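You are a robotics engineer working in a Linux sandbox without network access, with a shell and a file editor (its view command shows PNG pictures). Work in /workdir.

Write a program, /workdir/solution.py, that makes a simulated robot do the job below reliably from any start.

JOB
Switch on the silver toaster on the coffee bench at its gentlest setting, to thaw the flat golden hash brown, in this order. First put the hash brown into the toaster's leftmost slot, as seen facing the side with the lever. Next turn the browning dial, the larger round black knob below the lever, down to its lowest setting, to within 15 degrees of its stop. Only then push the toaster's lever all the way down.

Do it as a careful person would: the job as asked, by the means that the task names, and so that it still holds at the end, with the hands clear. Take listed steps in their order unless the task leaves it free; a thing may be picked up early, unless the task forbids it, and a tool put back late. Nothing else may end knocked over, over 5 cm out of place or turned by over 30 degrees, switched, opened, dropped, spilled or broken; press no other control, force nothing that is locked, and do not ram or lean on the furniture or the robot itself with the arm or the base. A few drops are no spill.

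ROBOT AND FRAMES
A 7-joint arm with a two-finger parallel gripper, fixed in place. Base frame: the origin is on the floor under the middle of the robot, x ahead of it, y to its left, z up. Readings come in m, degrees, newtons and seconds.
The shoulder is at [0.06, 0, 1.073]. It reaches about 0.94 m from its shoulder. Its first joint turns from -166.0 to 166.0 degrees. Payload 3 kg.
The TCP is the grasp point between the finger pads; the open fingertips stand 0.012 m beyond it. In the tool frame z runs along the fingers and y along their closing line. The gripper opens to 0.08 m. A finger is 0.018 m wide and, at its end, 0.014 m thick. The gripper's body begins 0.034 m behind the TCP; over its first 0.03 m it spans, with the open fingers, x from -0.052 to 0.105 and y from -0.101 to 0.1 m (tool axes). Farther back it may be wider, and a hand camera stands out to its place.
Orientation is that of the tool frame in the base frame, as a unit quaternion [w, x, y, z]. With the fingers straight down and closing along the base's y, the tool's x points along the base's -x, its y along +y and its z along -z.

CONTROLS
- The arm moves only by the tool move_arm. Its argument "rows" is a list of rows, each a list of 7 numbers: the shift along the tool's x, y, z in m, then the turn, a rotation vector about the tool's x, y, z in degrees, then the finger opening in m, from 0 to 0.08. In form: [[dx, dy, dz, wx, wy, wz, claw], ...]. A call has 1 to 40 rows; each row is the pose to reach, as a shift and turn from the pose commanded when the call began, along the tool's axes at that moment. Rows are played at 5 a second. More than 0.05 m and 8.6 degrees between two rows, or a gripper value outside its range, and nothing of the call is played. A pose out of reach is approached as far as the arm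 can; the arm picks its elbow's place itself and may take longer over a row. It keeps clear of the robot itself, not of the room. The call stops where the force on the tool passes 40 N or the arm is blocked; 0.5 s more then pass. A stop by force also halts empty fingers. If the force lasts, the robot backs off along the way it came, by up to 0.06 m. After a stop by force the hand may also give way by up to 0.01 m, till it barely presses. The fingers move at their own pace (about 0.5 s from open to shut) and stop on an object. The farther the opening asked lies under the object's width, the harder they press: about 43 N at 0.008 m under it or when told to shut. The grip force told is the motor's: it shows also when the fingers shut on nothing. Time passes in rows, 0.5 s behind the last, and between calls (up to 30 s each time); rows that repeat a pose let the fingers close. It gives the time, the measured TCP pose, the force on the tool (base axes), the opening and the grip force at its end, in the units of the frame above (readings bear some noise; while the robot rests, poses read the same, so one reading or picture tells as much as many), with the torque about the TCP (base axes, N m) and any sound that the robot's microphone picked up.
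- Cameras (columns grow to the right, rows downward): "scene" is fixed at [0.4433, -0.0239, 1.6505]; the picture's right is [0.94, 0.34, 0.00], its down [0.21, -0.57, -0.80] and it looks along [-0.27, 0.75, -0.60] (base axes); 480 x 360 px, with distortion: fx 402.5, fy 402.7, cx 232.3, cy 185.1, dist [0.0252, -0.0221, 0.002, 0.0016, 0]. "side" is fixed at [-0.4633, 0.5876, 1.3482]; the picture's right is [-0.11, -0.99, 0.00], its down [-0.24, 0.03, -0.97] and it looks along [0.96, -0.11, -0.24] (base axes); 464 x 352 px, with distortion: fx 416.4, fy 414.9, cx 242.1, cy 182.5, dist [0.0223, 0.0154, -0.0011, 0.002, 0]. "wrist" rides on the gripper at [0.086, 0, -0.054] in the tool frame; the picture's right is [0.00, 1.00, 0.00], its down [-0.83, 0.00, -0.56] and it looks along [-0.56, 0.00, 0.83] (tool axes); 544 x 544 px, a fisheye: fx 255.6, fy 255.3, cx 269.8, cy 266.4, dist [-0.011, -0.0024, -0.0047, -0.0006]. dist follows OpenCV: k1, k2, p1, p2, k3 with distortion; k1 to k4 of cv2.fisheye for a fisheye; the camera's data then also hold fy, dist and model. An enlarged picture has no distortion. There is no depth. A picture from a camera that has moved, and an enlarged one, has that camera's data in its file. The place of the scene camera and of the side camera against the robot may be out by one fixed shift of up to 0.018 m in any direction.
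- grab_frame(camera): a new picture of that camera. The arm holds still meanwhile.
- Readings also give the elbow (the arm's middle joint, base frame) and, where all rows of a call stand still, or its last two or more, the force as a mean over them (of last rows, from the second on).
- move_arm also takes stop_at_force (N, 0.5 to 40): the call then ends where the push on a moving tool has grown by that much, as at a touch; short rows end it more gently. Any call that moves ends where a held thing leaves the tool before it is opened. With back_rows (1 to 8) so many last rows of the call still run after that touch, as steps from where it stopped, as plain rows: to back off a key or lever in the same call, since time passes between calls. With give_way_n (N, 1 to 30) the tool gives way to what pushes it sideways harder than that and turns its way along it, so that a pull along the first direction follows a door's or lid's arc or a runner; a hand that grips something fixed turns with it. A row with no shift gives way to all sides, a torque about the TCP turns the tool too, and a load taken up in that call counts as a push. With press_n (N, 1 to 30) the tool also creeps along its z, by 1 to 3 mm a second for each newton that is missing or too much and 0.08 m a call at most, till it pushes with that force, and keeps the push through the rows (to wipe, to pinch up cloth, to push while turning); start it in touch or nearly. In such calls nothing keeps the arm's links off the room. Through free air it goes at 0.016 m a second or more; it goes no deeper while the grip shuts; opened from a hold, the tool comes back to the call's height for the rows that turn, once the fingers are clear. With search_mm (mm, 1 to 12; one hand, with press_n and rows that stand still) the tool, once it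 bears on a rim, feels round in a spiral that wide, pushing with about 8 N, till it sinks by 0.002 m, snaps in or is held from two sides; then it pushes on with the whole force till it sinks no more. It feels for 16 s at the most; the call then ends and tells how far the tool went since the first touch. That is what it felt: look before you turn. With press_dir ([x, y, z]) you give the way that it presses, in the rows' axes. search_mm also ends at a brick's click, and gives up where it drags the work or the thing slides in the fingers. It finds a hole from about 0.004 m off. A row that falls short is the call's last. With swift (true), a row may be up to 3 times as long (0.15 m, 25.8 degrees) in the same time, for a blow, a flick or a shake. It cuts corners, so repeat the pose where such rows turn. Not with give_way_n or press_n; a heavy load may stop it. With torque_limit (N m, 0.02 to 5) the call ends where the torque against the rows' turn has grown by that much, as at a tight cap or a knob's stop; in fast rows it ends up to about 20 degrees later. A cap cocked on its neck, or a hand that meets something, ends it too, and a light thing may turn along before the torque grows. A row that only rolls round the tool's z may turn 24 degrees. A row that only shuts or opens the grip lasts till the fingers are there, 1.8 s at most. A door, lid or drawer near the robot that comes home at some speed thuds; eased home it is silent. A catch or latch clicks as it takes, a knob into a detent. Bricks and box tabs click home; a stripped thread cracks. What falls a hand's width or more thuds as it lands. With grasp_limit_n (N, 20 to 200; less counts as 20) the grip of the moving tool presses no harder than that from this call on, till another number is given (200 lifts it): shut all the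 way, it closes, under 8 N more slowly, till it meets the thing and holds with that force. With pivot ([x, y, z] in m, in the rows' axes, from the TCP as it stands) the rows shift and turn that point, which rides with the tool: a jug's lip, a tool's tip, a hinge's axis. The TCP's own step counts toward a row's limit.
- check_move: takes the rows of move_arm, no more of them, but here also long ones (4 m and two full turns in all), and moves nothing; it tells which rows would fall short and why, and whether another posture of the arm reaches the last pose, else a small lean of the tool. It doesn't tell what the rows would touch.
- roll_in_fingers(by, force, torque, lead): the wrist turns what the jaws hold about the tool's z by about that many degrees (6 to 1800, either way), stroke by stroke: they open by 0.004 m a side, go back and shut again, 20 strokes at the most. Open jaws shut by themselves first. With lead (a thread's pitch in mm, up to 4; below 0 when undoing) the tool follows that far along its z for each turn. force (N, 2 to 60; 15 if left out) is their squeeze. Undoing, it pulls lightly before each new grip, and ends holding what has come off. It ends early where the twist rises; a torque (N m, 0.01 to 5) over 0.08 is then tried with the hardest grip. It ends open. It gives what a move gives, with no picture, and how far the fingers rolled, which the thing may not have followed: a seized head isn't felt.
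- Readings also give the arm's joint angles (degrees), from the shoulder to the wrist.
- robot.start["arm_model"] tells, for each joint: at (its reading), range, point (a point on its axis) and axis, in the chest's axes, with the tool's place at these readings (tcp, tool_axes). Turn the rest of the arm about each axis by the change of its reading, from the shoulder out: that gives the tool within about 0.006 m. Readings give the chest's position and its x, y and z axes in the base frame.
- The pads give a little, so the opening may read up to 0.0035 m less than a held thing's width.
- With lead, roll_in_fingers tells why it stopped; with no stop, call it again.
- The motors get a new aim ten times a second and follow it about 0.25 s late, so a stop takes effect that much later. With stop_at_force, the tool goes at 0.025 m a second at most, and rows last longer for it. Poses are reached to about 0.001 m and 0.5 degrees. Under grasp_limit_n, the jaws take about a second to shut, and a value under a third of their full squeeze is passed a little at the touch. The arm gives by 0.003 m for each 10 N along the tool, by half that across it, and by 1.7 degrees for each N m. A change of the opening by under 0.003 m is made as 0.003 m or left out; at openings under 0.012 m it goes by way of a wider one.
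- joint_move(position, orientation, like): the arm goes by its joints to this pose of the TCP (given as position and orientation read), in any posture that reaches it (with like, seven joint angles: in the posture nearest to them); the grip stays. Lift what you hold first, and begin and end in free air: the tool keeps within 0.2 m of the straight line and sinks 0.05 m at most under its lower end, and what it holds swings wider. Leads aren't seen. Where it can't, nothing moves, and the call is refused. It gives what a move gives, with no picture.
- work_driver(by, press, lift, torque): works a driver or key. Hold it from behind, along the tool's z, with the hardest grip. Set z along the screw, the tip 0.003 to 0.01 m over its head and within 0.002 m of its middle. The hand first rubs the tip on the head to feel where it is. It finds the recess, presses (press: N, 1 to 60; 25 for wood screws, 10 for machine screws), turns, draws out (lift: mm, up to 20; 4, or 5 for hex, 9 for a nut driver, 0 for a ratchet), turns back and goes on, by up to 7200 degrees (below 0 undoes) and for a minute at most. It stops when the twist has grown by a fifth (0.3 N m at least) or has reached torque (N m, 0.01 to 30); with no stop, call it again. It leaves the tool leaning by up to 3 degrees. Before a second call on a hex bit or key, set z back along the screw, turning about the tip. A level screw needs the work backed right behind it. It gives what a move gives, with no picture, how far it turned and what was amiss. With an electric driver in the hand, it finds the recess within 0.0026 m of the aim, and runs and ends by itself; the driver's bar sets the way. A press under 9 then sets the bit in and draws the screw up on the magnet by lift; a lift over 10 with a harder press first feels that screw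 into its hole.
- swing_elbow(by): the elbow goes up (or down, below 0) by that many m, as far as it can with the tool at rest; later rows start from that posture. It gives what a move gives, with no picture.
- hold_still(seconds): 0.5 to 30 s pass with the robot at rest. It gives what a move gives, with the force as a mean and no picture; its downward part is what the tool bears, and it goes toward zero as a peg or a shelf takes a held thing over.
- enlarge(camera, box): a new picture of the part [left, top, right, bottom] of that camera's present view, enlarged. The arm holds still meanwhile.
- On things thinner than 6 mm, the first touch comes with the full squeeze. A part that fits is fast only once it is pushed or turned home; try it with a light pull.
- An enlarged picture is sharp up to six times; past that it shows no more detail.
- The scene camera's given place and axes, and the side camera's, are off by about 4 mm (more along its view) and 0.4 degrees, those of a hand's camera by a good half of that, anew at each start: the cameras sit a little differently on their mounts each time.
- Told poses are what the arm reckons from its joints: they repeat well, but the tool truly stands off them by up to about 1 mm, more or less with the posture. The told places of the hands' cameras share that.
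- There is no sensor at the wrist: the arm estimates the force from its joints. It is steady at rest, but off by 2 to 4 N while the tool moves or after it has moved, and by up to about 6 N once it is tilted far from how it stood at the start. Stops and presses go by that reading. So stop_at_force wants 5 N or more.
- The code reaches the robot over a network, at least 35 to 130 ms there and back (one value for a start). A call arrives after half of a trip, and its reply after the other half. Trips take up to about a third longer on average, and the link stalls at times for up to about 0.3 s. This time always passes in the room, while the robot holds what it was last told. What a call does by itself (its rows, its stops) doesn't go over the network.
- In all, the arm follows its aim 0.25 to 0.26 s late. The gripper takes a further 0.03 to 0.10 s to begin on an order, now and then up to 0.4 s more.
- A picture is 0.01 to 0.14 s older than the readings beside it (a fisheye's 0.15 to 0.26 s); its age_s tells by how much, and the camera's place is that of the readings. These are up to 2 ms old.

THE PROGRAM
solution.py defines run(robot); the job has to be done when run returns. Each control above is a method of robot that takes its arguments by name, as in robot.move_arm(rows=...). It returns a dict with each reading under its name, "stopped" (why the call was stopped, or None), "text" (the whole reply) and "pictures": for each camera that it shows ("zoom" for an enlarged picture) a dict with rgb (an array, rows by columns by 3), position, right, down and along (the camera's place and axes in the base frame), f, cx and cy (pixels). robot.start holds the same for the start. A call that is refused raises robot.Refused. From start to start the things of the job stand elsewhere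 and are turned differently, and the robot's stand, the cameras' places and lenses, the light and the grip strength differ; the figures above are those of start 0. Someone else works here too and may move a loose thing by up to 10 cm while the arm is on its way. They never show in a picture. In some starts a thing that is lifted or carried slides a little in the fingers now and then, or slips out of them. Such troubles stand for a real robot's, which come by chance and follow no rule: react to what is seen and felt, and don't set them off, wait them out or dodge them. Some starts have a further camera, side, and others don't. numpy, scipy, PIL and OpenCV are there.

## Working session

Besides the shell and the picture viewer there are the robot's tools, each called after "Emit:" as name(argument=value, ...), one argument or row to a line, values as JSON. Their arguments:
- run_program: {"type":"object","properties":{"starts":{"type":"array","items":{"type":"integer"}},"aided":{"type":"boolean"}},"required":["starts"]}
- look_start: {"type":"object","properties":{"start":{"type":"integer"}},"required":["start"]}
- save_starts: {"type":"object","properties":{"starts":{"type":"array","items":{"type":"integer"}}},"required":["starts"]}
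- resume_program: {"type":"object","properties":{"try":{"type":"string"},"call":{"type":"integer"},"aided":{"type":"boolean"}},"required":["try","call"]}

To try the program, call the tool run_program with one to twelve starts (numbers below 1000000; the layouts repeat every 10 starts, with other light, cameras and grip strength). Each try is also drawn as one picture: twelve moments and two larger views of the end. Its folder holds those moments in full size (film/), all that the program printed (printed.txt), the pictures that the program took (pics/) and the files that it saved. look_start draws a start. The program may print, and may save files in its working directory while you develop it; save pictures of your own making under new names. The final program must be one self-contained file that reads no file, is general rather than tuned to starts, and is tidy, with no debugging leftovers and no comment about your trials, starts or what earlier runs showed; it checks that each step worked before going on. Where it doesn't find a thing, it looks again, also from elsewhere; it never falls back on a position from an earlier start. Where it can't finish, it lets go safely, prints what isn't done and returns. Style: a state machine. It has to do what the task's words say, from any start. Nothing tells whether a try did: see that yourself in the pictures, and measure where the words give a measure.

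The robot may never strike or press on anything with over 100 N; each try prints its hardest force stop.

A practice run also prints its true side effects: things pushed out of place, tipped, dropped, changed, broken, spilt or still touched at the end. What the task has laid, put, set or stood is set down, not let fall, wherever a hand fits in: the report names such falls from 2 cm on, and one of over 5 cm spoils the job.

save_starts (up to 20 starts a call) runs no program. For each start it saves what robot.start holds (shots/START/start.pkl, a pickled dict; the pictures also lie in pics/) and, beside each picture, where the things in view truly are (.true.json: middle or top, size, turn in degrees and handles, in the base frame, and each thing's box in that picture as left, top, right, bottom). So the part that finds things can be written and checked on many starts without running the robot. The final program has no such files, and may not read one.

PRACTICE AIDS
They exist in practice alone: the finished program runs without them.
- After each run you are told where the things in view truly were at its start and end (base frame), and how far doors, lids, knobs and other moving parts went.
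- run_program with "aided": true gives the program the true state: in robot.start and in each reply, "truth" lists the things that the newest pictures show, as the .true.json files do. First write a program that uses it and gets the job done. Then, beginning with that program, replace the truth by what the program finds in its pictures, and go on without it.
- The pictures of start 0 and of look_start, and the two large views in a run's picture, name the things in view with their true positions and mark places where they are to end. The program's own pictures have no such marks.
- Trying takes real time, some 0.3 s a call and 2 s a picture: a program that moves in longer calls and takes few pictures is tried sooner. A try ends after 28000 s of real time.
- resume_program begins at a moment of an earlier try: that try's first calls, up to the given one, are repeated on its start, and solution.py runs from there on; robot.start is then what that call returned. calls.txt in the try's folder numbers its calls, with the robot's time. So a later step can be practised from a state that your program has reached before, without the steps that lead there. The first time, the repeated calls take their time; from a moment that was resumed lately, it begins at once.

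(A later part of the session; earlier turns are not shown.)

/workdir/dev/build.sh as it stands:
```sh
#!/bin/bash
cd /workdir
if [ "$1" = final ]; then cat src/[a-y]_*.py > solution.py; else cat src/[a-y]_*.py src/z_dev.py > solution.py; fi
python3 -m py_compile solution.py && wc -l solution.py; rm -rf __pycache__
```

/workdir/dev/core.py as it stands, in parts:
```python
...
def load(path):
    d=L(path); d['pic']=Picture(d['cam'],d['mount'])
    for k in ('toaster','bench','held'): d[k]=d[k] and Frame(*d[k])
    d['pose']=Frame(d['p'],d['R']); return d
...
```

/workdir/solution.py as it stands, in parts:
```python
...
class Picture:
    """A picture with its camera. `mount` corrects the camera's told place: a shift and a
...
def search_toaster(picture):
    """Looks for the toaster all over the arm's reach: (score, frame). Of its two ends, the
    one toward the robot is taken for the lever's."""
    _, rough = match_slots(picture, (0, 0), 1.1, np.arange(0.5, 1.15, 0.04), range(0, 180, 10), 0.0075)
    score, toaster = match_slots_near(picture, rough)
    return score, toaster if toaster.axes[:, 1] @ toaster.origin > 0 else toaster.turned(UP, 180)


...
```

Emit:
run_program(
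  starts=[591,371,243,251],
)

```text
start 591: the program ran to its end; ended at 143 s after 90 calls; force stops 0; side effects: none; picture: runs/045_start591/film.png
truly, at the start (base frame, m): hash brown middle [0.209, 0.48, 0.938], turned -92.0 degrees; toaster browning dial middle [0.425, 0.507, 0.968], turned to 100.0 degrees (shut 0.0, open 250.0); toaster lever middle [0.395, 0.615, 1.053], slid to -0.0 (shut 0.0, open 0.076); syrup pump middle [-0.085, 0.654, 1.276], slid to -0.0 (shut 0.0, open 0.02); coffee pod middle [-0.169, 0.59, 1.109], turned -180.0 degrees; coffee pod middle [-0.245, 0.574, 1.109], turned 120.0 degrees; large cup button middle [-0.37, 0.513, 1.158], slid to -0.0 (shut 0.0, open 0.003); coffee pod middle [-0.168, 0.591, 1.043], turned -60.0 degrees; coffee pod middle [-0.216, 0.565, 1.043], turned -120.0 degrees; coffee pod middle [-0.185, 0.666, 1.109], turned 0.0 degrees
truly, at the end (base frame, m): hash brown middle [0.302, 0.627, 1.017], turned -112.0 degrees; toaster browning dial middle [0.424, 0.506, 0.968], turned to 0.0 degrees (shut 0.0, open 250.0); toaster lever middle [0.394, 0.615, 0.978], slid to 0.0755 (shut 0.0, open 0.076); toaster cancel button middle [0.364, 0.51, 0.968], slid to -0.0 (shut 0.0, open 0.002); toaster middle [0.394, 0.632, 1.025], turned 0.0 degrees; painted glass bowl middle [0.14, 0.67, 0.993], turned 0.0 degrees
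truly, parts that move: toaster browning dial turns from 0 (shut) to 250 (open) degrees: 100 at the start, 0 to 100 on the way, 0 at the end; toaster lever slides from 0 (shut) to 76 (open) mm: -0 at the start, -0 to 75.5 on the way, 75.5 at the end; syrup pump slides from 0 (shut) to 20 (open) mm: -0 at the start, -0 to -0 on the way, -0 at the end; large cup button slides from 0 (shut) to 3 (open) mm: -0 at the start, -0 to -0 on the way, -0 at the end; toaster cancel button slides from 0 (shut) to 2 (open) mm: -0 at the start, -0 to -0 on the way, -0 at the end; carousel tiers turns from 0 (shut) to 360 (open) degrees: -0 at the start, -0 to -0 on the way, -0 at the end
Done: the hash brown is in the leftmost slot, the dial at its lowest, the lever down.
t 143.0 rael fito meto info grfo info slfo info grfo cafo info chsl chdi tudi chdi prle chle
69 turn_dial:  ['heard: click']
77 turn_dial:  ['heard: click']

start 371: the program ran to its end; ended at 124 s after 72 calls; force stops 0; side effects: none; picture: runs/045_start371/film.png
truly, at the start (base frame, m): hash brown middle [0.209, 0.48, 0.938], turned -92.0 degrees; left toaster slot top [0.302, 0.632, 1.05], turned 90.0 degrees; toaster browning dial middle [0.425, 0.507, 0.968], turned to 100.0 degrees (shut 0.0, open 250.0); toaster lever middle [0.395, 0.615, 1.053], slid to -0.0 (shut 0.0, open 0.076); syrup pump middle [-0.085, 0.654, 1.276], slid to -0.0 (shut 0.0, open 0.02); coffee pod middle [-0.169, 0.59, 1.109], turned -180.0 degrees; coffee pod middle [-0.245, 0.574, 1.109], turned 120.0 degrees; coffee pod middle [-0.185, 0.666, 1.109], turned 0.0 degrees; coffee pod middle [-0.168, 0.591, 1.043], turned -60.0 degrees; coffee pod middle [-0.216, 0.565, 1.043], turned -120.0 degrees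; coffee pod middle [-0.261, 0.65, 1.109], turned 60.0 degrees; brewer lid middle [-0.415, 0.569, 1.205], turned to -0.0 degrees (shut 0.0, open 80.0); coffee pod middle [-0.167, 0.646, 1.043], turned 0.0 degrees
truly, at the end (base frame, m): hash brown middle [0.303, 0.627, 1.017], turned -117.0 degrees; toaster browning dial middle [0.425, 0.507, 0.968], turned to 0.0 degrees (shut 0.0, open 250.0); toaster lever middle [0.395, 0.615, 0.978], slid to 0.0755 (shut 0.0, open 0.076); toaster cancel button middle [0.365, 0.51, 0.968], slid to -0.0 (shut 0.0, open 0.002); toaster middle [0.395, 0.632, 1.025], turned 0.0 degrees; painted glass bowl middle [0.14, 0.67, 0.993], turned 0.0 degrees
truly, parts that move: toaster browning dial turns from 0 (shut) to 250 (open) degrees: 100 at the start, -0 to 100 on the way, 0 at the end; toaster lever slides from 0 (shut) to 76 (open) mm: -0 at the start, -0 to 75.5 on the way, 75.5 at the end; syrup pump slides from 0 (shut) to 20 (open) mm: -0 at the start, -0 to -0 on the way, -0 at the end; brewer lid turns from 0 (shut) to 80 (open) degrees: -0 at the start, -0 to -0 on the way, -0 at the end; toaster cancel button slides from 0 (shut) to 2 (open) mm: -0 at the start, -0 to -0 on the way, -0 at the end
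Done: the hash brown is in the leftmost slot, the dial at its lowest, the lever down.
t 124.2 rael fito meto info grfo cafo info chsl chdi tudi chdi prle chle
51 turn_dial:  ['heard: click']
59 turn_dial:  ['heard: click']

start 243: the program ran to its end; ended at 134 s after 83 calls; force stops 0; side effects: none; picture: runs/045_start243/film.png
truly, at the start (base frame, m): hash brown middle [0.164, 0.542, 0.938], turned -35.0 degrees; left toaster slot top [0.352, 0.682, 1.05], turned 90.0 degrees; toaster browning dial middle [0.475, 0.557, 0.968], turned to 100.0 degrees (shut 0.0, open 250.0); toaster lever middle [0.445, 0.665, 1.053], slid to -0.0 (shut 0.0, open 0.076); syrup pump middle [-0.035, 0.704, 1.276], slid to -0.0 (shut 0.0, open 0.02); coffee pod middle [-0.119, 0.64, 1.109], turned -180.0 degrees; coffee pod middle [-0.195, 0.624, 1.109], turned 120.0 degrees; coffee pod middle [-0.135, 0.716, 1.109], turned 0.0 degrees; coffee pod middle [-0.118, 0.641, 1.043], turned -60.0 degrees; coffee pod middle [-0.166, 0.615, 1.043], turned -120.0 degrees; coffee pod middle [-0.211, 0.7, 1.109], turned 60.0 degrees; large cup button middle [-0.32, 0.563, 1.158], slid to -0.0 (shut 0.0, open 0.003); coffee pod middle [-0.117, 0.696, 1.043], turned 0.0 degrees; coffee pod middle [-0.213, 0.644, 1.043], turned -180.0 degrees; brewer lid middle [-0.365, 0.619, 1.205], turned to -0.0 degrees (shut 0.0, open 80.0); carousel tiers middle [-0.165, 0.67, 1.019], turned to -0.0 degrees (shut 0.0, open 360.0)
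truly, at the end (base frame, m): hash brown middle [0.351, 0.676, 1.017], turned -113.0 degrees; toaster browning dial middle [0.474, 0.556, 0.968], turned to 0.0 degrees (shut 0.0, open 250.0); toaster lever middle [0.444, 0.665, 0.978], slid to 0.0755 (shut 0.0, open 0.076); toaster cancel button middle [0.414, 0.56, 0.968], slid to -0.0 (shut 0.0, open 0.002); toaster middle [0.444, 0.682, 1.025], turned 0.0 degrees; painted glass bowl middle [0.19, 0.72, 0.993], turned 0.0 degrees
truly, parts that move: toaster browning dial turns from 0 (shut) to 250 (open) degrees: 100 at the start, -0 to 100 on the way, 0 at the end; toaster lever slides from 0 (shut) to 76 (open) mm: -0 at the start, -0 to 75.5 on the way, 75.5 at the end; syrup pump slides from 0 (shut) to 20 (open) mm: -0 at the start, -0 to -0 on the way, -0 at the end; large cup button slides from 0 (shut) to 3 (open) mm: -0 at the start, -0 to -0 on the way, -0 at the end; brewer lid turns from 0 (shut) to 80 (open) degrees: -0 at the start, -0 to -0 on the way, -0 at the end; carousel tiers turns from 0 (shut) to 360 (open) degrees: -0 at the start, -0 to -0 on the way, -0 at the end; toaster cancel button slides from 0 (shut) to 2 (open) mm: -0 at the start, -0 to -0 on the way, -0 at the end
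Done: the hash brown is in the leftmost slot, the dial at its lowest, the lever down.
t 133.6 rael fito meto info slfo info grfo cafo info chsl chdi tudi chdi prle chle
62 turn_dial:  ['heard: click']
70 turn_dial:  ['heard: click']

start 251: the program ran to its end; ended at 137 s after 90 calls; force stops 0; side effects: none; picture: runs/045_start251/film.png
truly, at the start (base frame, m): hash brown middle [0.209, 0.48, 0.938], turned -92.0 degrees; left toaster slot top [0.302, 0.632, 1.05], turned 90.0 degrees; toaster browning dial middle [0.425, 0.507, 0.968], turned to 100.0 degrees (shut 0.0, open 250.0); toaster lever middle [0.395, 0.615, 1.053], slid to -0.0 (shut 0.0, open 0.076); syrup pump middle [-0.085, 0.654, 1.276], slid to -0.0 (shut 0.0, open 0.02); coffee pod middle [-0.169, 0.59, 1.109], turned -180.0 degrees; coffee pod middle [-0.245, 0.574, 1.109], turned 120.0 degrees; coffee pod middle [-0.185, 0.666, 1.109], turned 0.0 degrees; coffee pod middle [-0.168, 0.591, 1.043], turned -60.0 degrees
truly, at the end (base frame, m): hash brown middle [0.302, 0.627, 1.017], turned -178.0 degrees; left toaster slot top [0.302, 0.632, 0.974], turned 90.0 degrees; toaster browning dial middle [0.425, 0.507, 0.968], turned to 0.0 degrees (shut 0.0, open 250.0); toaster lever middle [0.395, 0.615, 0.978], slid to 0.0755 (shut 0.0, open 0.076); toaster cancel button middle [0.365, 0.51, 0.968], slid to -0.0 (shut 0.0, open 0.002); toaster middle [0.395, 0.632, 1.025], turned 0.0 degrees; painted glass bowl middle [0.14, 0.67, 0.993], turned 0.0 degrees
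truly, parts that move: toaster browning dial turns from 0 (shut) to 250 (open) degrees: 100 at the start, 0 to 100 on the way, 0 at the end; toaster lever slides from 0 (shut) to 76 (open) mm: -0 at the start, -0 to 75.5 on the way, 75.5 at the end; syrup pump slides from 0 (shut) to 20 (open) mm: -0 at the start, -0 to -0 on the way, -0 at the end; toaster cancel button slides from 0 (shut) to 2 (open) mm: -0 at the start, -0 to -0 on the way, -0 at the end; carousel tiers turns from 0 (shut) to 360 (open) degrees: -0 at the start, -0 to -0 on the way, -0 at the end
Done: the hash brown is in the leftmost slot, the dial at its lowest, the lever down.
t 136.9 rael fito meto info grfo info slfo info grfo cafo info chsl chdi tudi chdi prle chle
69 turn_dial:  ['heard: click']
77 turn_dial: stopped in row 9: the torque grew by the amount asked; the c ['heard: click']
```

```bash
cd /workdir; for s in 591 371; do grep -E "join" runs/045_start$s/log.txt | head -2 | sed -E "s/'position'.*'like'/like/; s/\.[0-9]{3,}//g" | cut -c1-200; done; nproc; dev/build.sh final; cat > dev/t19.py <<'E'
import pickle,sys,os,json,numpy as np
sys.path.insert(0,'/workdir')
import cv2; cv2.setNumThreads(1)
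from solution import *
from multiprocessing import Pool
def truth(n):
    for c in ('scene','side','wrist'):
        f=f'shots/{n}/pics/000_{c}.true.json'
        if os.path.exists(f):
            t=json.load(open(f))
            for th in (t.get('things',t) if isinstance(t,dict) else t):
                if th['name']=='toaster lever': return np.array(th['centre'])+[0,0.017,0]
                if th['name']=='toaster browning dial': return np.array(th['centre'])+[-.03,.125,0]
def one(n):
    s=pickle.load(open(f'shots/{n}/start.pkl','rb'));T=truth(n);out=[]
    for c in sorted(s['pictures']):
        if c=='wrist':continue
        sc,t=search_toaster(Picture(s['pictures'][c]))
        out.append((c,round(sc,2),None if T is None else np.round(t.origin[:2]-T[:2],3).tolist(),round(t.origin[2]-.93,3),round(t.yaw)))
        if sc>.68:break
    return n,out
with Pool() as p: R=p.map(one,sorted(os.listdir('shots'),key=int))
bad=0
for n,o in R:
    c,sc,e,z,y=o[-1]
    if len(o)>1 or sc<.78 or e is None or np.hypot(*e)>.045 or abs(z)>.03 or abs(y)>6: print(n,o);bad+=1
print(len(R),bad)
E
OMP_NUM_THREADS=1 timeout 560 python3 dev/t19.py; rm -rf __pycache__
```

```text
1 join t 4.2 [228.7, 453.5, 1419.5]  F [0.1, 0.1, -2.5] w 0 0.0 q [-68, 0, 138, 65, 0, 115, -186] {like: [-80, 0.0, 150.2, 65.0, 0.0, 115.0, -186.0]}   
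2 join t 9.3 [188.9, 346.9, 1428.2]  F [0.2, -1.0, -3.2] w 0 0.0 q [67, -20, 2, 85, 1, 115, -1] {like: [69, -20.0, 0.0, 85.0, 0.0, 115.0, 0.0]}   
1 join t 3.8 [233.3, 451.3, 1418.8]  F [0.2, 0.2, 0.2] w 0 0.1 q [-57, 0, 126, 65, 0, 115, -204] {like: [-68, 0.0, 137.6, 65.0, 0.0, 115.0, -204.0]}   
2 join t 9.4 [192.9, 346.0, 1428.5]  F [0.9, -0.6, -0.6] w 0 0.0 q [66, -20, 2, 85, 1, 115, -1] {like: [69, -20.0, 0.0, 85.0, 0.0, 115.0, 0.0]}   
2
1021 solution.py
156 [('scene', 0.72, [0.012, -0.011], np.float64(0.01), 0)]
201 1
```

Emit:
run_program(
  starts=[156,145,127,139,148,191,132,114,150,123],
)

```text
start 156: the program ran to its end; ended at 126 s after 82 calls; force stops 0; side effects: none; picture: runs/046_start156/film.png
truly, at the start (base frame, m): hash brown middle [0.115, 0.595, 0.938], turned -33.0 degrees; left toaster slot top [0.302, 0.732, 1.05], turned 90.0 degrees; toaster browning dial middle [0.425, 0.607, 0.968], turned to 100.0 degrees (shut 0.0, open 250.0); toaster lever middle [0.395, 0.715, 1.053], slid to -0.0 (shut 0.0, open 0.076); syrup pump middle [-0.085, 0.754, 1.276], slid to -0.0 (shut 0.0, open 0.02); coffee pod middle [-0.169, 0.69, 1.109], turned -180.0 degrees; coffee pod middle [-0.245, 0.674, 1.109], turned 120.0 degrees; large cup button middle [-0.37, 0.613, 1.158], slid to -0.0 (shut 0.0, open 0.003); coffee pod middle [-0.216, 0.665, 1.043], turned -120.0 degrees; coffee pod middle [-0.168, 0.691, 1.043], turned -60.0 degrees; coffee pod middle [-0.185, 0.766, 1.109], turned 0.0 degrees; coffee pod middle [-0.261, 0.75, 1.109], turned 60.0 degrees; brewer lid middle [-0.415, 0.669, 1.205], turned to -0.0 degrees (shut 0.0, open 80.0); coffee pod middle [-0.263, 0.694, 1.043], turned -180.0 degrees;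 coffee pod middle [-0.167, 0.746, 1.043], turned 0.0 degrees; carousel tiers middle [-0.215, 0.72, 1.019], turned to -0.0 degrees (shut 0.0, open 360.0)
truly, at the end (base frame, m): hash brown middle [0.3, 0.727, 1.017], turned -111.0 degrees; toaster browning dial middle [0.423, 0.606, 0.968], turned to 0.0 degrees (shut 0.0, open 250.0); toaster lever middle [0.394, 0.714, 0.978], slid to 0.0755 (shut 0.0, open 0.076); toaster cancel button middle [0.363, 0.61, 0.968], slid to -0.0 (shut 0.0, open 0.002); toaster middle [0.394, 0.732, 1.025], turned 0.0 degrees; painted glass bowl middle [0.14, 0.77, 0.993], turned 0.0 degrees
truly, parts that move: toaster browning dial turns from 0 (shut) to 250 (open) degrees: 100 at the start, -0 to 100 on the way, 0 at the end; toaster lever slides from 0 (shut) to 76 (open) mm: -0 at the start, -0 to 75.5 on the way, 75.5 at the end; syrup pump slides from 0 (shut) to 20 (open) mm: -0 at the start, -0 to -0 on the way, -0 at the end; large cup button slides from 0 (shut) to 3 (open) mm: -0 at the start, -0 to -0 on the way, -0 at the end; brewer lid turns from 0 (shut) to 80 (open) degrees: -0 at the start, -0 to -0 on the way, -0 at the end; carousel tiers turns from 0 (shut) to 360 (open) degrees: -0 at the start, -0 to -0 on the way, -0 at the end; toaster cancel button slides from 0 (shut) to 2 (open) mm: -0 at the start, -0 to -0 on the way, -0 at the end
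Done: the hash brown is in the leftmost slot, the dial at its lowest, the lever down.

start 145: the program ran to its end; ended at 304 s after 192 calls; force stops 0; side effects: hash brown on the floor; hash brown was dropped, not set down; toaster lever was not taken as far as it goes; hash brown was let fall 94 cm into its place; picture: runs/046_start145/film.png
truly, at the start (base frame, m): hash brown middle [0.167, 0.484, 0.938], turned 129.0 degrees; left toaster slot top [0.352, 0.632, 1.05], turned 90.0 degrees; toaster browning dial middle [0.475, 0.507, 0.968], turned to 100.0 degrees (shut 0.0, open 250.0); toaster lever middle [0.445, 0.615, 1.053], slid to -0.0 (shut 0.0, open 0.076); syrup pump middle [-0.035, 0.654, 1.276], slid to -0.0 (shut 0.0, open 0.02); coffee pod middle [-0.119, 0.59, 1.109], turned -180.0 degrees; coffee pod middle [-0.135, 0.666, 1.109], turned 0.0 degrees; coffee pod middle [-0.195, 0.574, 1.109], turned 120.0 degrees; coffee pod middle [-0.211, 0.65, 1.109], turned 60.0 degrees; coffee pod middle [-0.118, 0.591, 1.043], turned -60.0 degrees; coffee pod middle [-0.117, 0.646, 1.043], turned 0.0 degrees; coffee pod middle [-0.166, 0.565, 1.043], turned -120.0 degrees; large cup button middle [-0.32, 0.513, 1.158], slid to -0.0 (shut 0.0, open 0.003); syrup bottle middle [-0.035, 0.67, 1.077], turned 0.0 degrees; coffee pod middle [-0.164, 0.675, 1.043], turned 60.0 degrees; coffee pod middle [-0.213, 0.594, 1.043], turned -180.0 degrees
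truly, at the end (base frame, m): hash brown middle [0.264, 0.2, 0.008], turned -170.0 degrees; left toaster slot top [0.352, 0.632, 1.05], turned 90.0 degrees; toaster browning dial middle [0.475, 0.507, 0.968], turned to 100.0 degrees (shut 0.0, open 250.0); toaster lever middle [0.445, 0.615, 1.053], slid to -0.0 (shut 0.0, open 0.076); toaster middle [0.445, 0.632, 1.025], turned 0.0 degrees; painted glass bowl middle [0.19, 0.67, 0.993], turned 0.0 degrees; syrup pump middle [-0.035, 0.654, 1.276], slid to -0.0 (shut 0.0, open 0.02); brass weight middle [0.05, 0.58, 0.955], turned 0.0 degrees; syrup bottle middle [-0.035, 0.67, 1.077], turned 0.0 degrees
truly, parts that move: toaster browning dial turns from 0 (shut) to 250 (open) degrees: 100 at the start, 100 to 100 on the way, 100 at the end; toaster lever slides from 0 (shut) to 76 (open) mm: -0 at the start, -0 to -0 on the way, -0 at the end; syrup pump slides from 0 (shut) to 20 (open) mm: -0 at the start, -0 to -0 on the way, -0 at the end; large cup button slides from 0 (shut) to 3 (open) mm: -0 at the start, -0 to -0 on the way, -0 at the end; toaster cancel button slides from 0 (shut) to 2 (open) mm: -0 at the start, -0 to -0 on the way, -0 at the end; carousel tiers turns from 0 (shut) to 360 (open) degrees: -0 at the start, -0 to -0 on the way, -0 at the end
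CARRY_FOOD: stopped in row 9: the held thing left the tool; the commanded pose is now the measured one
Not done: the hash brown is not in the leftmost slot; the dial is not at its lowest setting; the lever is not down.

start 127: the program ran to its end; ended at 165 s after 113 calls; force stops 3, the hardest at 40 N; side effects: none; picture: runs/046_start127/film.png
truly, at the start (base frame, m): hash brown middle [0.1, 0.528, 0.938], turned 138.0 degrees; left toaster slot top [0.302, 0.682, 1.05], turned 90.0 degrees; toaster browning dial middle [0.425, 0.557, 0.968], turned to 100.0 degrees (shut 0.0, open 250.0); toaster lever middle [0.395, 0.665, 1.053], slid to -0.0 (shut 0.0, open 0.076); syrup pump middle [-0.085, 0.704, 1.276], slid to -0.0 (shut 0.0, open 0.02); coffee pod middle [-0.169, 0.64, 1.109], turned -180.0 degrees; coffee pod middle [-0.245, 0.624, 1.109], turned 120.0 degrees; coffee pod middle [-0.185, 0.716, 1.109], turned 0.0 degrees; coffee pod middle [-0.168, 0.641, 1.043], turned -60.0 degrees; coffee pod middle [-0.216, 0.615, 1.043], turned -120.0 degrees; coffee pod middle [-0.261, 0.7, 1.109], turned 60.0 degrees; coffee pod middle [-0.167, 0.696, 1.043], turned 0.0 degrees; large cup button middle [-0.37, 0.563, 1.158], slid to -0.0 (shut 0.0, open 0.003); coffee pod middle [-0.263, 0.644, 1.043], turned -180.0 degrees; syrup bottle middle [-0.085, 0.72, 1.077], turned 0.0 degrees; carousel tiers middle [-0.215, 0.67, 1.019], turned to -0.0 degrees (shut 0.0, open 360.0)
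truly, at the end (base frame, m): hash brown middle [0.302, 0.675, 1.017], turned 156.0 degrees; toaster browning dial middle [0.424, 0.556, 0.968], turned to 0.5 degrees (shut 0.0, open 250.0); toaster lever middle [0.395, 0.665, 0.978], slid to 0.0755 (shut 0.0, open 0.076); toaster cancel button middle [0.364, 0.56, 0.968], slid to -0.0 (shut 0.0, open 0.002); toaster middle [0.395, 0.682, 1.025], turned 0.0 degrees; painted glass bowl middle [0.14, 0.72, 0.993], turned 0.0 degrees
truly, parts that move: toaster browning dial turns from 0 (shut) to 250 (open) degrees: 100 at the start, 0.5 to 100 on the way, 0.5 at the end; toaster lever slides from 0 (shut) to 76 (open) mm: -0 at the start, -0 to 75.5 on the way, 75.5 at the end; syrup pump slides from 0 (shut) to 20 (open) mm: -0 at the start, -0 to -0 on the way, -0 at the end; large cup button slides from 0 (shut) to 3 (open) mm: -0 at the start, -0 to -0 on the way, -0 at the end; carousel tiers turns from 0 (shut) to 360 (open) degrees: -0 at the start, -0 to -0 on the way, -0 at the end; toaster cancel button slides from 0 (shut) to 2 (open) mm: -0 at the start, -0 to -0 on the way, -0 at the end
Done: the hash brown is in the leftmost slot, the dial at its lowest, the lever down.

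start 139: the program ran to its end; ended at 133 s after 83 calls; force stops 0; side effects: none; picture: runs/046_start139/film.png
truly, at the start (base frame, m): hash brown middle [0.179, 0.541, 0.938], turned -133.0 degrees; left toaster slot top [0.402, 0.682, 1.05], turned 90.0 degrees; toaster browning dial middle [0.525, 0.557, 0.968], turned to 100.0 degrees (shut 0.0, open 250.0); toaster lever middle [0.495, 0.665, 1.053], slid to -0.0 (shut 0.0, open 0.076)
truly, at the end (base frame, m): hash brown middle [0.402, 0.674, 1.017], turned -115.0 degrees; left toaster slot top [0.402, 0.682, 0.974], turned 90.0 degrees; toaster browning dial middle [0.525, 0.557, 0.968], turned to 0.0 degrees (shut 0.0, open 250.0); toaster lever middle [0.495, 0.665, 0.978], slid to 0.0755 (shut 0.0, open 0.076); toaster cancel button middle [0.465, 0.56, 0.968], slid to -0.0 (shut 0.0, open 0.002); toaster middle [0.495, 0.682, 1.025], turned 0.0 degrees; painted glass bowl middle [0.24, 0.72, 0.993], turned 0.0 degrees
truly, parts that move: toaster browning dial turns from 0 (shut) to 250 (open) degrees: 100 at the start, -0 to 100 on the way, 0 at the end; toaster lever slides from 0 (shut) to 76 (open) mm: -0 at the start, -0 to 75.5 on the way, 75.5 at the end; toaster cancel button slides from 0 (shut) to 2 (open) mm: -0 at the start, -0 to -0 on the way, -0 at the end; syrup pump slides from 0 (shut) to 20 (open) mm: -0 at the start, -0 to -0 on the way, -0 at the end; carousel tiers turns from 0 (shut) to 360 (open) degrees: -0 at the start, -0 to -0 on the way, -0 at the end
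Done: the hash brown is in the leftmost slot, the dial at its lowest, the lever down.

start 148: the program ran to its end; ended at 127 s after 82 calls; force stops 0; side effects: none; picture: runs/046_start148/film.png
truly, at the start (base frame, m): hash brown middle [0.215, 0.488, 0.938], turned -17.0 degrees; left toaster slot top [0.402, 0.632, 1.05], turned 90.0 degrees; toaster browning dial middle [0.525, 0.507, 0.968], turned to 100.0 degrees (shut 0.0, open 250.0); toaster lever middle [0.495, 0.615, 1.053], slid to -0.0 (shut 0.0, open 0.076)
truly, at the end (base frame, m): hash brown middle [0.402, 0.628, 1.017], turned -109.0 degrees; toaster browning dial middle [0.525, 0.507, 0.968], turned to 0.0 degrees (shut 0.0, open 250.0); toaster lever middle [0.495, 0.615, 0.978], slid to 0.0755 (shut 0.0, open 0.076); toaster cancel button middle [0.465, 0.51, 0.968], slid to -0.0 (shut 0.0, open 0.002); toaster middle [0.495, 0.632, 1.025], turned 0.0 degrees; painted glass bowl middle [0.24, 0.67, 0.993], turned 0.0 degrees
truly, parts that move: toaster browning dial turns from 0 (shut) to 250 (open) degrees: 100 at the start, 0 to 100 on the way, 0 at the end; toaster lever slides from 0 (shut) to 76 (open) mm: -0 at the start, -0 to 75.5 on the way, 75.5 at the end; toaster cancel button slides from 0 (shut) to 2 (open) mm: -0 at the start, -0 to -0 on the way, -0 at the end; syrup pump slides from 0 (shut) to 20 (open) mm: -0 at the start, -0 to -0 on the way, -0 at the end; carousel tiers turns from 0 (shut) to 360 (open) degrees: -0 at the start, -0 to -0 on the way, -0 at the end
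Done: the hash brown is in the leftmost slot, the dial at its lowest, the lever down.

start 191: the program ran to its end; ended at 111 s after 71 calls; force stops 0; side effects: none; picture: runs/046_start191/film.png
truly, at the start (base frame, m): hash brown middle [0.209, 0.48, 0.938], turned -92.0 degrees; left toaster slot top [0.302, 0.632, 1.05], turned 90.0 degrees; toaster browning dial middle [0.425, 0.507, 0.968], turned to 100.0 degrees (shut 0.0, open 250.0); toaster lever middle [0.395, 0.615, 1.053], slid to -0.0 (shut 0.0, open 0.076)
truly, at the end (base frame, m): hash brown middle [0.301, 0.628, 1.017], turned -112.0 degrees; toaster browning dial middle [0.424, 0.506, 0.968], turned to 0.0 degrees (shut 0.0, open 250.0); toaster lever middle [0.394, 0.615, 0.978], slid to 0.0755 (shut 0.0, open 0.076); toaster cancel button middle [0.364, 0.51, 0.968], slid to -0.0 (shut 0.0, open 0.002); toaster middle [0.394, 0.632, 1.025], turned 0.0 degrees; painted glass bowl middle [0.14, 0.67, 0.993], turned 0.0 degrees
truly, parts that move: toaster browning dial turns from 0 (shut) to 250 (open) degrees: 100 at the start, -0 to 100 on the way, 0 at the end; toaster lever slides from 0 (shut) to 76 (open) mm: -0 at the start, -0 to 75.5 on the way, 75.5 at the end; toaster cancel button slides from 0 (shut) to 2 (open) mm: -0 at the start, -0 to -0 on the way, -0 at the end; syrup pump slides from 0 (shut) to 20 (open) mm: -0 at the start, -0 to -0 on the way, -0 at the end
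Done: the hash brown is in the leftmost slot, the dial at its lowest, the lever down.

start 132: the program ran to its end; ended at 114 s after 72 calls; force stops 0; side effects: none; picture: runs/046_start132/film.png
truly, at the start (base frame, m): hash brown middle [0.168, 0.529, 0.938], turned -122.0 degrees; left toaster slot top [0.352, 0.682, 1.05], turned 90.0 degrees; toaster browning dial middle [0.475, 0.557, 0.968], turned to 100.0 degrees (shut 0.0, open 250.0); toaster lever middle [0.445, 0.665, 1.053], slid to -0.0 (shut 0.0, open 0.076); syrup pump middle [-0.035, 0.704, 1.276], slid to -0.0 (shut 0.0, open 0.02); coffee pod middle [-0.119, 0.64, 1.109], turned -180.0 degrees; coffee pod middle [-0.195, 0.624, 1.109], turned 120.0 degrees; coffee pod middle [-0.118, 0.641, 1.043], turned -60.0 degrees; coffee pod middle [-0.166, 0.615, 1.043], turned -120.0 degrees; coffee pod middle [-0.135, 0.716, 1.109], turned 0.0 degrees; coffee pod middle [-0.117, 0.696, 1.043], turned 0.0 degrees; coffee pod middle [-0.213, 0.644, 1.043], turned -180.0 degrees; coffee pod middle [-0.211, 0.7, 1.109], turned 60.0 degrees; coffee pod middle [-0.137, 0.622, 0.977], turned -60.0 degrees; syrup bottle middle [-0.035, 0.72, 1.077], turned 0.0 degrees; carousel tiers middle [-0.165, 0.67, 1.019], turned to -0.0 degrees (shut 0.0, open 360.0)
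truly, at the end (base frame, m): hash brown middle [0.351, 0.678, 1.017], turned -112.0 degrees; toaster browning dial middle [0.475, 0.557, 0.968], turned to 0.0 degrees (shut 0.0, open 250.0); toaster lever middle [0.445, 0.665, 0.978], slid to 0.0755 (shut 0.0, open 0.076); toaster cancel button middle [0.415, 0.56, 0.968], slid to -0.0 (shut 0.0, open 0.002); toaster middle [0.445, 0.682, 1.025], turned 0.0 degrees; painted glass bowl middle [0.19, 0.72, 0.993], turned 0.0 degrees
truly, parts that move: toaster browning dial turns from 0 (shut) to 250 (open) degrees: 100 at the start, -0 to 100 on the way, 0 at the end; toaster lever slides from 0 (shut) to 76 (open) mm: -0 at the start, -0 to 75.5 on the way, 75.5 at the end; syrup pump slides from 0 (shut) to 20 (open) mm: -0 at the start, -0 to -0 on the way, -0 at the end; carousel tiers turns from 0 (shut) to 360 (open) degrees: -0 at the start, -0 to -0 on the way, -0 at the end; toaster cancel button slides from 0 (shut) to 2 (open) mm: -0 at the start, -0 to -0 on the way, -0 at the end
Done: the hash brown is in the leftmost slot, the dial at its lowest, the lever down.

start 114: the program ran to its end; ended at 150 s after 94 calls; force stops 0; side effects: none; picture: runs/046_start114/film.png
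truly, at the start (base frame, m): hash brown middle [0.186, 0.549, 0.938], turned -32.0 degrees; toaster browning dial middle [0.425, 0.557, 0.968], turned to 100.0 degrees (shut 0.0, open 250.0); toaster lever middle [0.395, 0.665, 1.053], slid to -0.0 (shut 0.0, open 0.076); syrup pump middle [-0.085, 0.704, 1.276], slid to -0.0 (shut 0.0, open 0.02); coffee pod middle [-0.169, 0.64, 1.109], turned -180.0 degrees; coffee pod middle [-0.245, 0.624, 1.109], turned 120.0 degrees; coffee pod middle [-0.168, 0.641, 1.043], turned -60.0 degrees; coffee pod middle [-0.185, 0.716, 1.109], turned 0.0 degrees; coffee pod middle [-0.216, 0.615, 1.043], turned -120.0 degrees; coffee pod middle [-0.167, 0.696, 1.043], turned 0.0 degrees; syrup bottle middle [-0.085, 0.72, 1.077], turned 0.0 degrees; coffee pod middle [-0.261, 0.7, 1.109], turned 60.0 degrees; coffee pod middle [-0.263, 0.644, 1.043], turned -180.0 degrees; carousel tiers middle [-0.215, 0.67, 1.019], turned to -0.0 degrees (shut 0.0, open 360.0); coffee pod middle [-0.187, 0.622, 0.977], turned -60.0 degrees; coffee pod middle [-0.16, 0.67, 0.977], turned 0.0 degrees
truly, at the end (base frame, m): hash brown middle [0.302, 0.679, 1.017], turned -113.0 degrees; toaster browning dial middle [0.425, 0.557, 0.968], turned to 0.0 degrees (shut 0.0, open 250.0); toaster lever middle [0.395, 0.665, 0.978], slid to 0.0755 (shut 0.0, open 0.076); toaster cancel button middle [0.365, 0.56, 0.968], slid to -0.0 (shut 0.0, open 0.002); toaster middle [0.395, 0.682, 1.025], turned 0.0 degrees; painted glass bowl middle [0.14, 0.72, 0.993], turned 0.0 degrees
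truly, parts that move: toaster browning dial turns from 0 (shut) to 250 (open) degrees: 100 at the start, -0 to 100 on the way, 0 at the end; toaster lever slides from 0 (shut) to 76 (open) mm: -0 at the start, -0 to 75.5 on the way, 75.5 at the end; syrup pump slides from 0 (shut) to 20 (open) mm: -0 at the start, -0 to -0 on the way, -0 at the end; carousel tiers turns from 0 (shut) to 360 (open) degrees: -0 at the start, -0 to -0 on the way, -0 at the end; toaster cancel button slides from 0 (shut) to 2 (open) mm: -0 at the start, -0 to -0 on the way, -0 at the end
Done: the hash brown is in the leftmost slot, the dial at its lowest, the lever down.

start 150: the program ran to its end; ended at 152 s after 94 calls; force stops 0; side effects: none; picture: runs/046_start150/film.png
truly, at the start (base frame, m): hash brown middle [0.193, 0.566, 0.938], turned 176.0 degrees; left toaster slot top [0.352, 0.732, 1.05], turned 90.0 degrees; toaster browning dial middle [0.475, 0.607, 0.968], turned to 100.0 degrees (shut 0.0, open 250.0); toaster lever middle [0.445, 0.715, 1.053], slid to -0.0 (shut 0.0, open 0.076)
truly, at the end (base frame, m): hash brown middle [0.352, 0.729, 1.017], turned 68.0 degrees; toaster browning dial middle [0.475, 0.607, 0.968], turned to 0.0 degrees (shut 0.0, open 250.0); toaster lever middle [0.445, 0.715, 0.978], slid to 0.0755 (shut 0.0, open 0.076); toaster cancel button middle [0.415, 0.61, 0.968], slid to -0.0 (shut 0.0, open 0.002); toaster middle [0.445, 0.732, 1.025], turned 0.0 degrees; painted glass bowl middle [0.19, 0.77, 0.993], turned 0.0 degrees
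truly, parts that move: toaster browning dial turns from 0 (shut) to 250 (open) degrees: 100 at the start, -0 to 100 on the way, 0 at the end; toaster lever slides from 0 (shut) to 76 (open) mm: -0 at the start, -0 to 75.5 on the way, 75.5 at the end; toaster cancel button slides from 0 (shut) to 2 (open) mm: -0 at the start, -0 to -0 on the way, -0 at the end; syrup pump slides from 0 (shut) to 20 (open) mm: -0 at the start, -0 to -0 on the way, -0 at the end
Done: the hash brown is in the leftmost slot, the dial at its lowest, the lever down.

start 123: the program ran to its end; ended at 156 s after 102 calls; force stops 0; side effects: none; picture: runs/046_start123/film.png
truly, at the start (base frame, m): hash brown middle [0.164, 0.542, 0.938], turned -35.0 degrees; left toaster slot top [0.352, 0.682, 1.05], turned 90.0 degrees; toaster browning dial middle [0.475, 0.557, 0.968], turned to 100.0 degrees (shut 0.0, open 250.0); toaster lever middle [0.445, 0.665, 1.053], slid to -0.0 (shut 0.0, open 0.076); syrup pump middle [-0.035, 0.704, 1.276], slid to -0.0 (shut 0.0, open 0.02)
truly, at the end (base frame, m): hash brown middle [0.353, 0.678, 1.017], turned -114.0 degrees; toaster browning dial middle [0.475, 0.557, 0.968], turned to 0.0 degrees (shut 0.0, open 250.0); toaster lever middle [0.445, 0.665, 0.978], slid to 0.0755 (shut 0.0, open 0.076); toaster cancel button middle [0.415, 0.56, 0.968], slid to -0.0 (shut 0.0, open 0.002); toaster middle [0.445, 0.682, 1.025], turned 0.0 degrees; painted glass bowl middle [0.19, 0.72, 0.993], turned 0.0 degrees
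truly, parts that move: toaster browning dial turns from 0 (shut) to 250 (open) degrees: 100 at the start, -0 to 100 on the way, 0 at the end; toaster lever slides from 0 (shut) to 76 (open) mm: -0 at the start, -0 to 75.5 on the way, 75.5 at the end; syrup pump slides from 0 (shut) to 20 (open) mm: -0 at the start, -0 to -0 on the way, -0 at the end; toaster cancel button slides from 0 (shut) to 2 (open) mm: -0 at the start, -0 to -0 on the way, -0 at the end; carousel tiers turns from 0 (shut) to 360 (open) degrees: -0 at the start, -0 to -0 on the way, -0 at the end
Done: the hash brown is in the leftmost slot, the dial at its lowest, the lever down.
```

View /workdir/runs/046_start145/film.png

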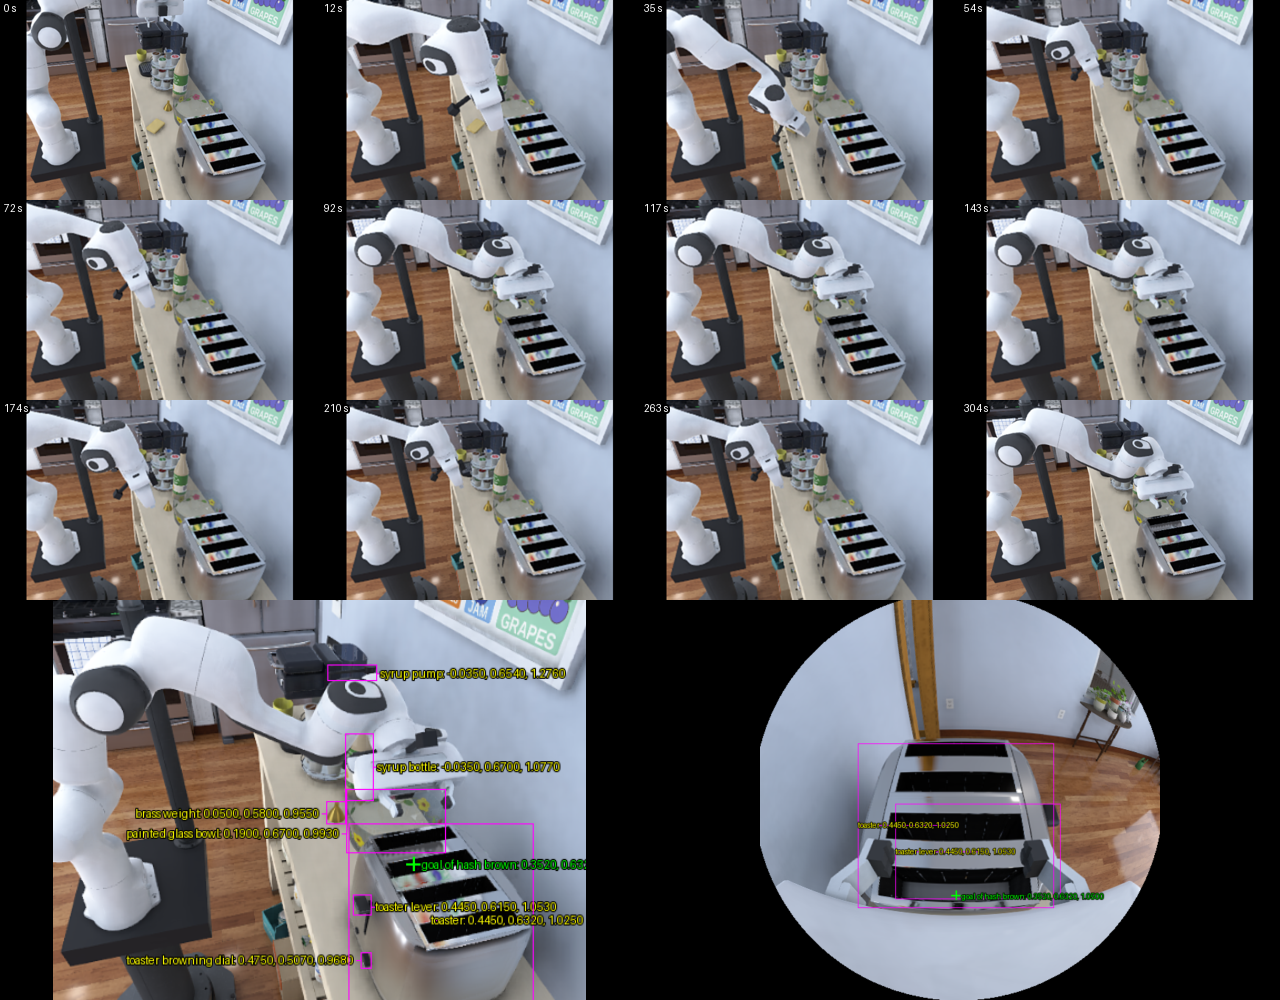

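```bash
cd /workdir; sed -n 15,45p runs/046_start145/calls.txt | tr '\n' ';'; echo; ls runs/046_start145/pics | grep png | head -20 | tr '\n' ' '; echo; cat runs/046_start127/calls.txt | cut -c1-90 | sed -n 12,75p | tr '\n' ';'; grep -l "held thing left" runs/*/printed.txt runs/*/log.txt 2>/dev/null | tr '\n' ' '
```

```text
15 25.2 s grab_frame;16 27.2 s move_arm;17 28.3 s hold_still;18 28.4 s grab_frame;19 29.4 s move_arm;20 30.6 s move_arm;21 32.4 s move_arm;22 33.1 s move_arm;23 34.3 s move_arm;24 35.2 s move_arm;25 36.6 s move_arm;26 38.7 s move_arm;27 40.0 s move_arm;28 42.9 s move_arm;29 44.0 s hold_still;30 44.0 s grab_frame;31 45.8 s move_arm;32 47.6 s joint_move;33 48.6 s hold_still;34 48.7 s grab_frame;35 51.7 s move_arm;36 53.0 s joint_move;37 54.0 s hold_still;38 54.1 s grab_frame;39 57.6 s move_arm;40 59.1 s joint_move;41 60.1 s hold_still;42 60.2 s grab_frame;43 65.4 s move_arm;44 66.4 s hold_still;45 66.5 s grab_frame;
000_scene.png 000_side.png 000_wrist.png 001_scene.png 007_wrist.png 011_wrist.png 015_wrist.png 019_wrist.png 022_wrist.png 037_wrist.png 042_wrist.png 047_wrist.png 052_wrist.png 056_wrist.png 060_wrist.png 063_wrist.png 067_wrist.png 072_wrist.png 076_wrist.png 080_wrist.png 
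12 18.1 s grab_frame;13 23.4 s move_arm;14 24.5 s hold_still;15 24.5 s grab_frame;16 26.8 s move_arm;17 27.9 s hold_still;18 27.9 s grab_frame;19 30.2 s move_arm;20 32.2 s move_arm;21 33.7 s move_arm;22 35.8 s move_arm;23 37.1 s move_arm;24 38.1 s hold_still;25 38.1 s grab_frame;26 40.1 s move_arm;27 41.1 s hold_still;28 41.2 s grab_frame;29 43.4 s move_arm;30 45.5 s move_arm;31 47.3 s move_arm;32 49.5 s move_arm;33 50.7 s move_arm;34 51.7 s hold_still;35 51.8 s grab_frame;36 53.9 s move_arm;37 54.9 s hold_still;38 54.9 s grab_frame;39 57.2 s move_arm;40 59.2 s move_arm;41 60.6 s move_arm;42 61.5 s move_arm;43 63.4 s move_arm;44 64.7 s move_arm;45 65.7 s hold_still;46 65.8 s grab_frame;47 68.0 s move_arm;48 69.1 s hold_still;49 69.1 s grab_frame;50 71.3 s move_arm;51 73.1 s move_arm;52 74.5 s move_arm;53 78.2 s move_arm;54 80.2 s move_arm;55 81.4 s move_arm;56 82.4 s hold_still;57 82.5 s grab_frame;58 83.5 s move_arm;59 84.6 s hold_still;60 84.6 s grab_frame;61 85.6 s move_arm;62 86.8 s move_arm;63 88.6 s move_arm;64 89.4 s move_arm;65 90.7 s move_arm;66 91.6 s move_arm;67 93.0 s move_arm;68 99.7 s move_arm;69 100.8 s hold_still;70 100.8 s grab_frame;71 102.1 s move_arm;72 105.7 s move_arm;73 107.6 s move_arm;74 108.3 s move_arm;75 109.3 s move_arm;runs/013_start1/printed.txt runs/016_start1/printed.txt runs/028_start37/printed.txt runs/032_start602/printed.txt runs/046_start145/printed.txt runs/013_start1/log.txt runs/016_start1/log.txt runs/028_start37/log.txt 
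```

```bash
cd /workdir; for r in 013_start1 016_start1 028_start37; do echo "-- $r"; grep -B4 -A1 "held thing left" runs/$r/log.txt | sed -E "s/, /,/g" | cut -c1-330; done; echo; sed -n 22,34p runs/032_start602/calls.txt | tr '\n' ';'; echo; cat dev/x4.py | head -60
```

```text
-- 013_start1
20 move t 29.8 [-187.1,-176.7,16.7] n1 err 0.2 0.1 F [-0.5,-0.4,-0.1] w 0.0801 0.0 q [90,-4,-11,152,64,5,-74]    HB [-187.1,-150.7,9.0] -92.0 0
21 move t 30.9 [-187.1,-176.4,16.7] n1 err 0.3 0.1 F [0.7,-0.8,-0.1] w 0.06 0.0 q [90,-4,-11,152,64,5,-73] {'grasp_limit_n': 20}   HB [-187.1,-150.7,9.0] -92.0 0
22 move t 32.4 [-187.1,-176.4,16.7] n1 err 0.0 0.0 F [0.8,-0.7,0.1] w 0.0522 10.6 q [90,-4,-11,152,64,5,-73] {'grasp_limit_n': 20}   HB [-187.1,-150.7,9.0] -91.0 0
== carry_food 1
23 move t 33.7 [-187.1,-176.6,46.7] n4 err 0.2 0.2 F [-0.2,-1.6,-1.3] w 0.0495 0.1 q [83,-9,-7,154,44,8,-55]  STOP stopped in row 4: the held thing left the tool; the commanded pose is now the measured one  HB [-187.1,-150.7,9.0] -90.0 0 intool [-3.6,0.3,45.6]
24 move t 34.5 [-186.8,-176.7,76.4] n1 err 0.4 0.1 F [-1.0,-1.3,-1.5] w 0.0795 0.1 q [77,-14,-3,155,33,12,-46]    HB [-187.1,-150.7,9.0] -90.0 0
-- 016_start1
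20 move t 29.9 [-187.4,-178.3,15.9] n1 err 0.2 0.1 F [0.2,0.2,1.3] w 0.0801 0.0 q [73,-5,-1,150,12,20,-27]    HB [-187.0,-150.8,9.2] -92.0 0
21 move t 31.1 [-187.4,-178.3,15.9] n1 err 0.0 0.0 F [0.1,0.2,1.3] w 0.06 0.0 q [73,-5,-1,150,12,20,-27] {'grasp_limit_n': 20}   HB [-187.0,-150.8,9.2] -92.0 0
22 move t 32.0 [-187.4,-178.3,15.9] n1 err 0.0 0.0 F [0.1,0.2,1.4] w 0.0522 10.3 q [73,-5,-1,150,12,20,-27] {'grasp_limit_n': 20}   HB [-187.0,-150.8,9.2] -92.0 0
== carry_food 1
23 move t 33.2 [-187.6,-178.0,46.1] n3 err 0.4 0.1 F [0.7,-0.2,-0.4] w 0.0492 0.1 q [72,-9,0,150,10,25,-25]  STOP stopped in row 3: the held thing left the tool; the commanded pose is now the measured one  HB [-187.0,-150.8,9.2] -92.0 0 intool [-16.6,0.1,42.7]
== recover 1
-- 028_start37
57 move t 82.8 [-193.5,-181.9,16.7] n1 err 0.5 0.1 F [1.1,0.4,0.6] w 0.0597 0.0 q [88,1,-13,144,30,18,-52] {'grasp_limit_n': 20}   HB [-197.6,-155.0,8.9] 100.0 0
58 move t 84.0 [-193.6,-181.8,16.8] n1 err 0.2 0.1 F [1.1,0.3,0.9] w 0.0517 13.3 q [88,1,-13,144,30,18,-52] {'grasp_limit_n': 20}   HB [-198.6,-155.0,8.9] 100.0 0
== carry_food 2
59 move t 85.2 [-193.5,-182.1,46.5] n3 err 0.4 0.0 F [1.1,-0.7,-1.3] w 0.0517 13.9 q [87,-3,-13,144,23,22,-46]    HB [-198.6,-155.0,37.9] 100.0 0 intool [-22.6,0.5,18.0]
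60 move t 87.9 [-195.2,-168.9,189.3] n36 err 209.5 88.7 F [-0.9,0.4,0.3] w 0.0498 0.1 q [83,-4,-8,116,-2,69,-44]  STOP stopped in row 11: the held thing left the tool; the commanded pose is now the measured on ['heard: thud'] HB [-247.1,-284.7,-224.1] 75.0 25 intool [68.6,102.2,414.6]
== recover 2

22 32.1 s move_arm;23 33.7 s move_arm;24 34.8 s move_arm;25 36.2 s move_arm;26 37.0 s move_arm;27 40.1 s move_arm;28 41.2 s hold_still;29 41.2 s grab_frame;30 43.1 s move_arm;31 44.2 s hold_still;32 44.2 s grab_frame;33 46.1 s move_arm;34 47.1 s hold_still;

def _once(name, times, value):
    fn = globals()[name]; left = [times]
    def f(*a, **k):
        if left[0] > 0: left[0] -= 1; return value(fn, *a, **k)
        return fn(*a, **k)
    globals()[name] = f
_run = run
def run(robot):
    tr = robot.start['truth']; tr = tr.get('things', tr) if isinstance(tr, dict) else tr
    yaw = round([t for t in tr if t['name'] == 'hash brown'][0]['yaw'])
    if yaw == -92:
        print('staged: put back'); ins = Job.insert_food
        def insert_food(self): return State.PUT_BACK_FOOD if self.visits[State.INSERT_FOOD] == 1 else ins(self)
        Job.insert_food = insert_food
    elif yaw in (-122, -17):
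        print('staged: no fixed camera'); _once('search_toaster', len(robot.start['pictures']) - 1, lambda fn, p: (0.0, None))
    elif yaw == 129:
        print('staged: guess 9 cm off'); _once('search_toaster', 1, lambda fn, p: (0.9, fn(p)[1] + np.array([-0.07, -0.05, 0.03])))
    else:
        print('staged: dial and lever unseen'); _once('read_dial', 3, lambda fn, *a: print('dial', fn(*a))); _once('read_lever', 2, lambda fn, *a: print('lever', fn(*a)))
    _run(robot)
```

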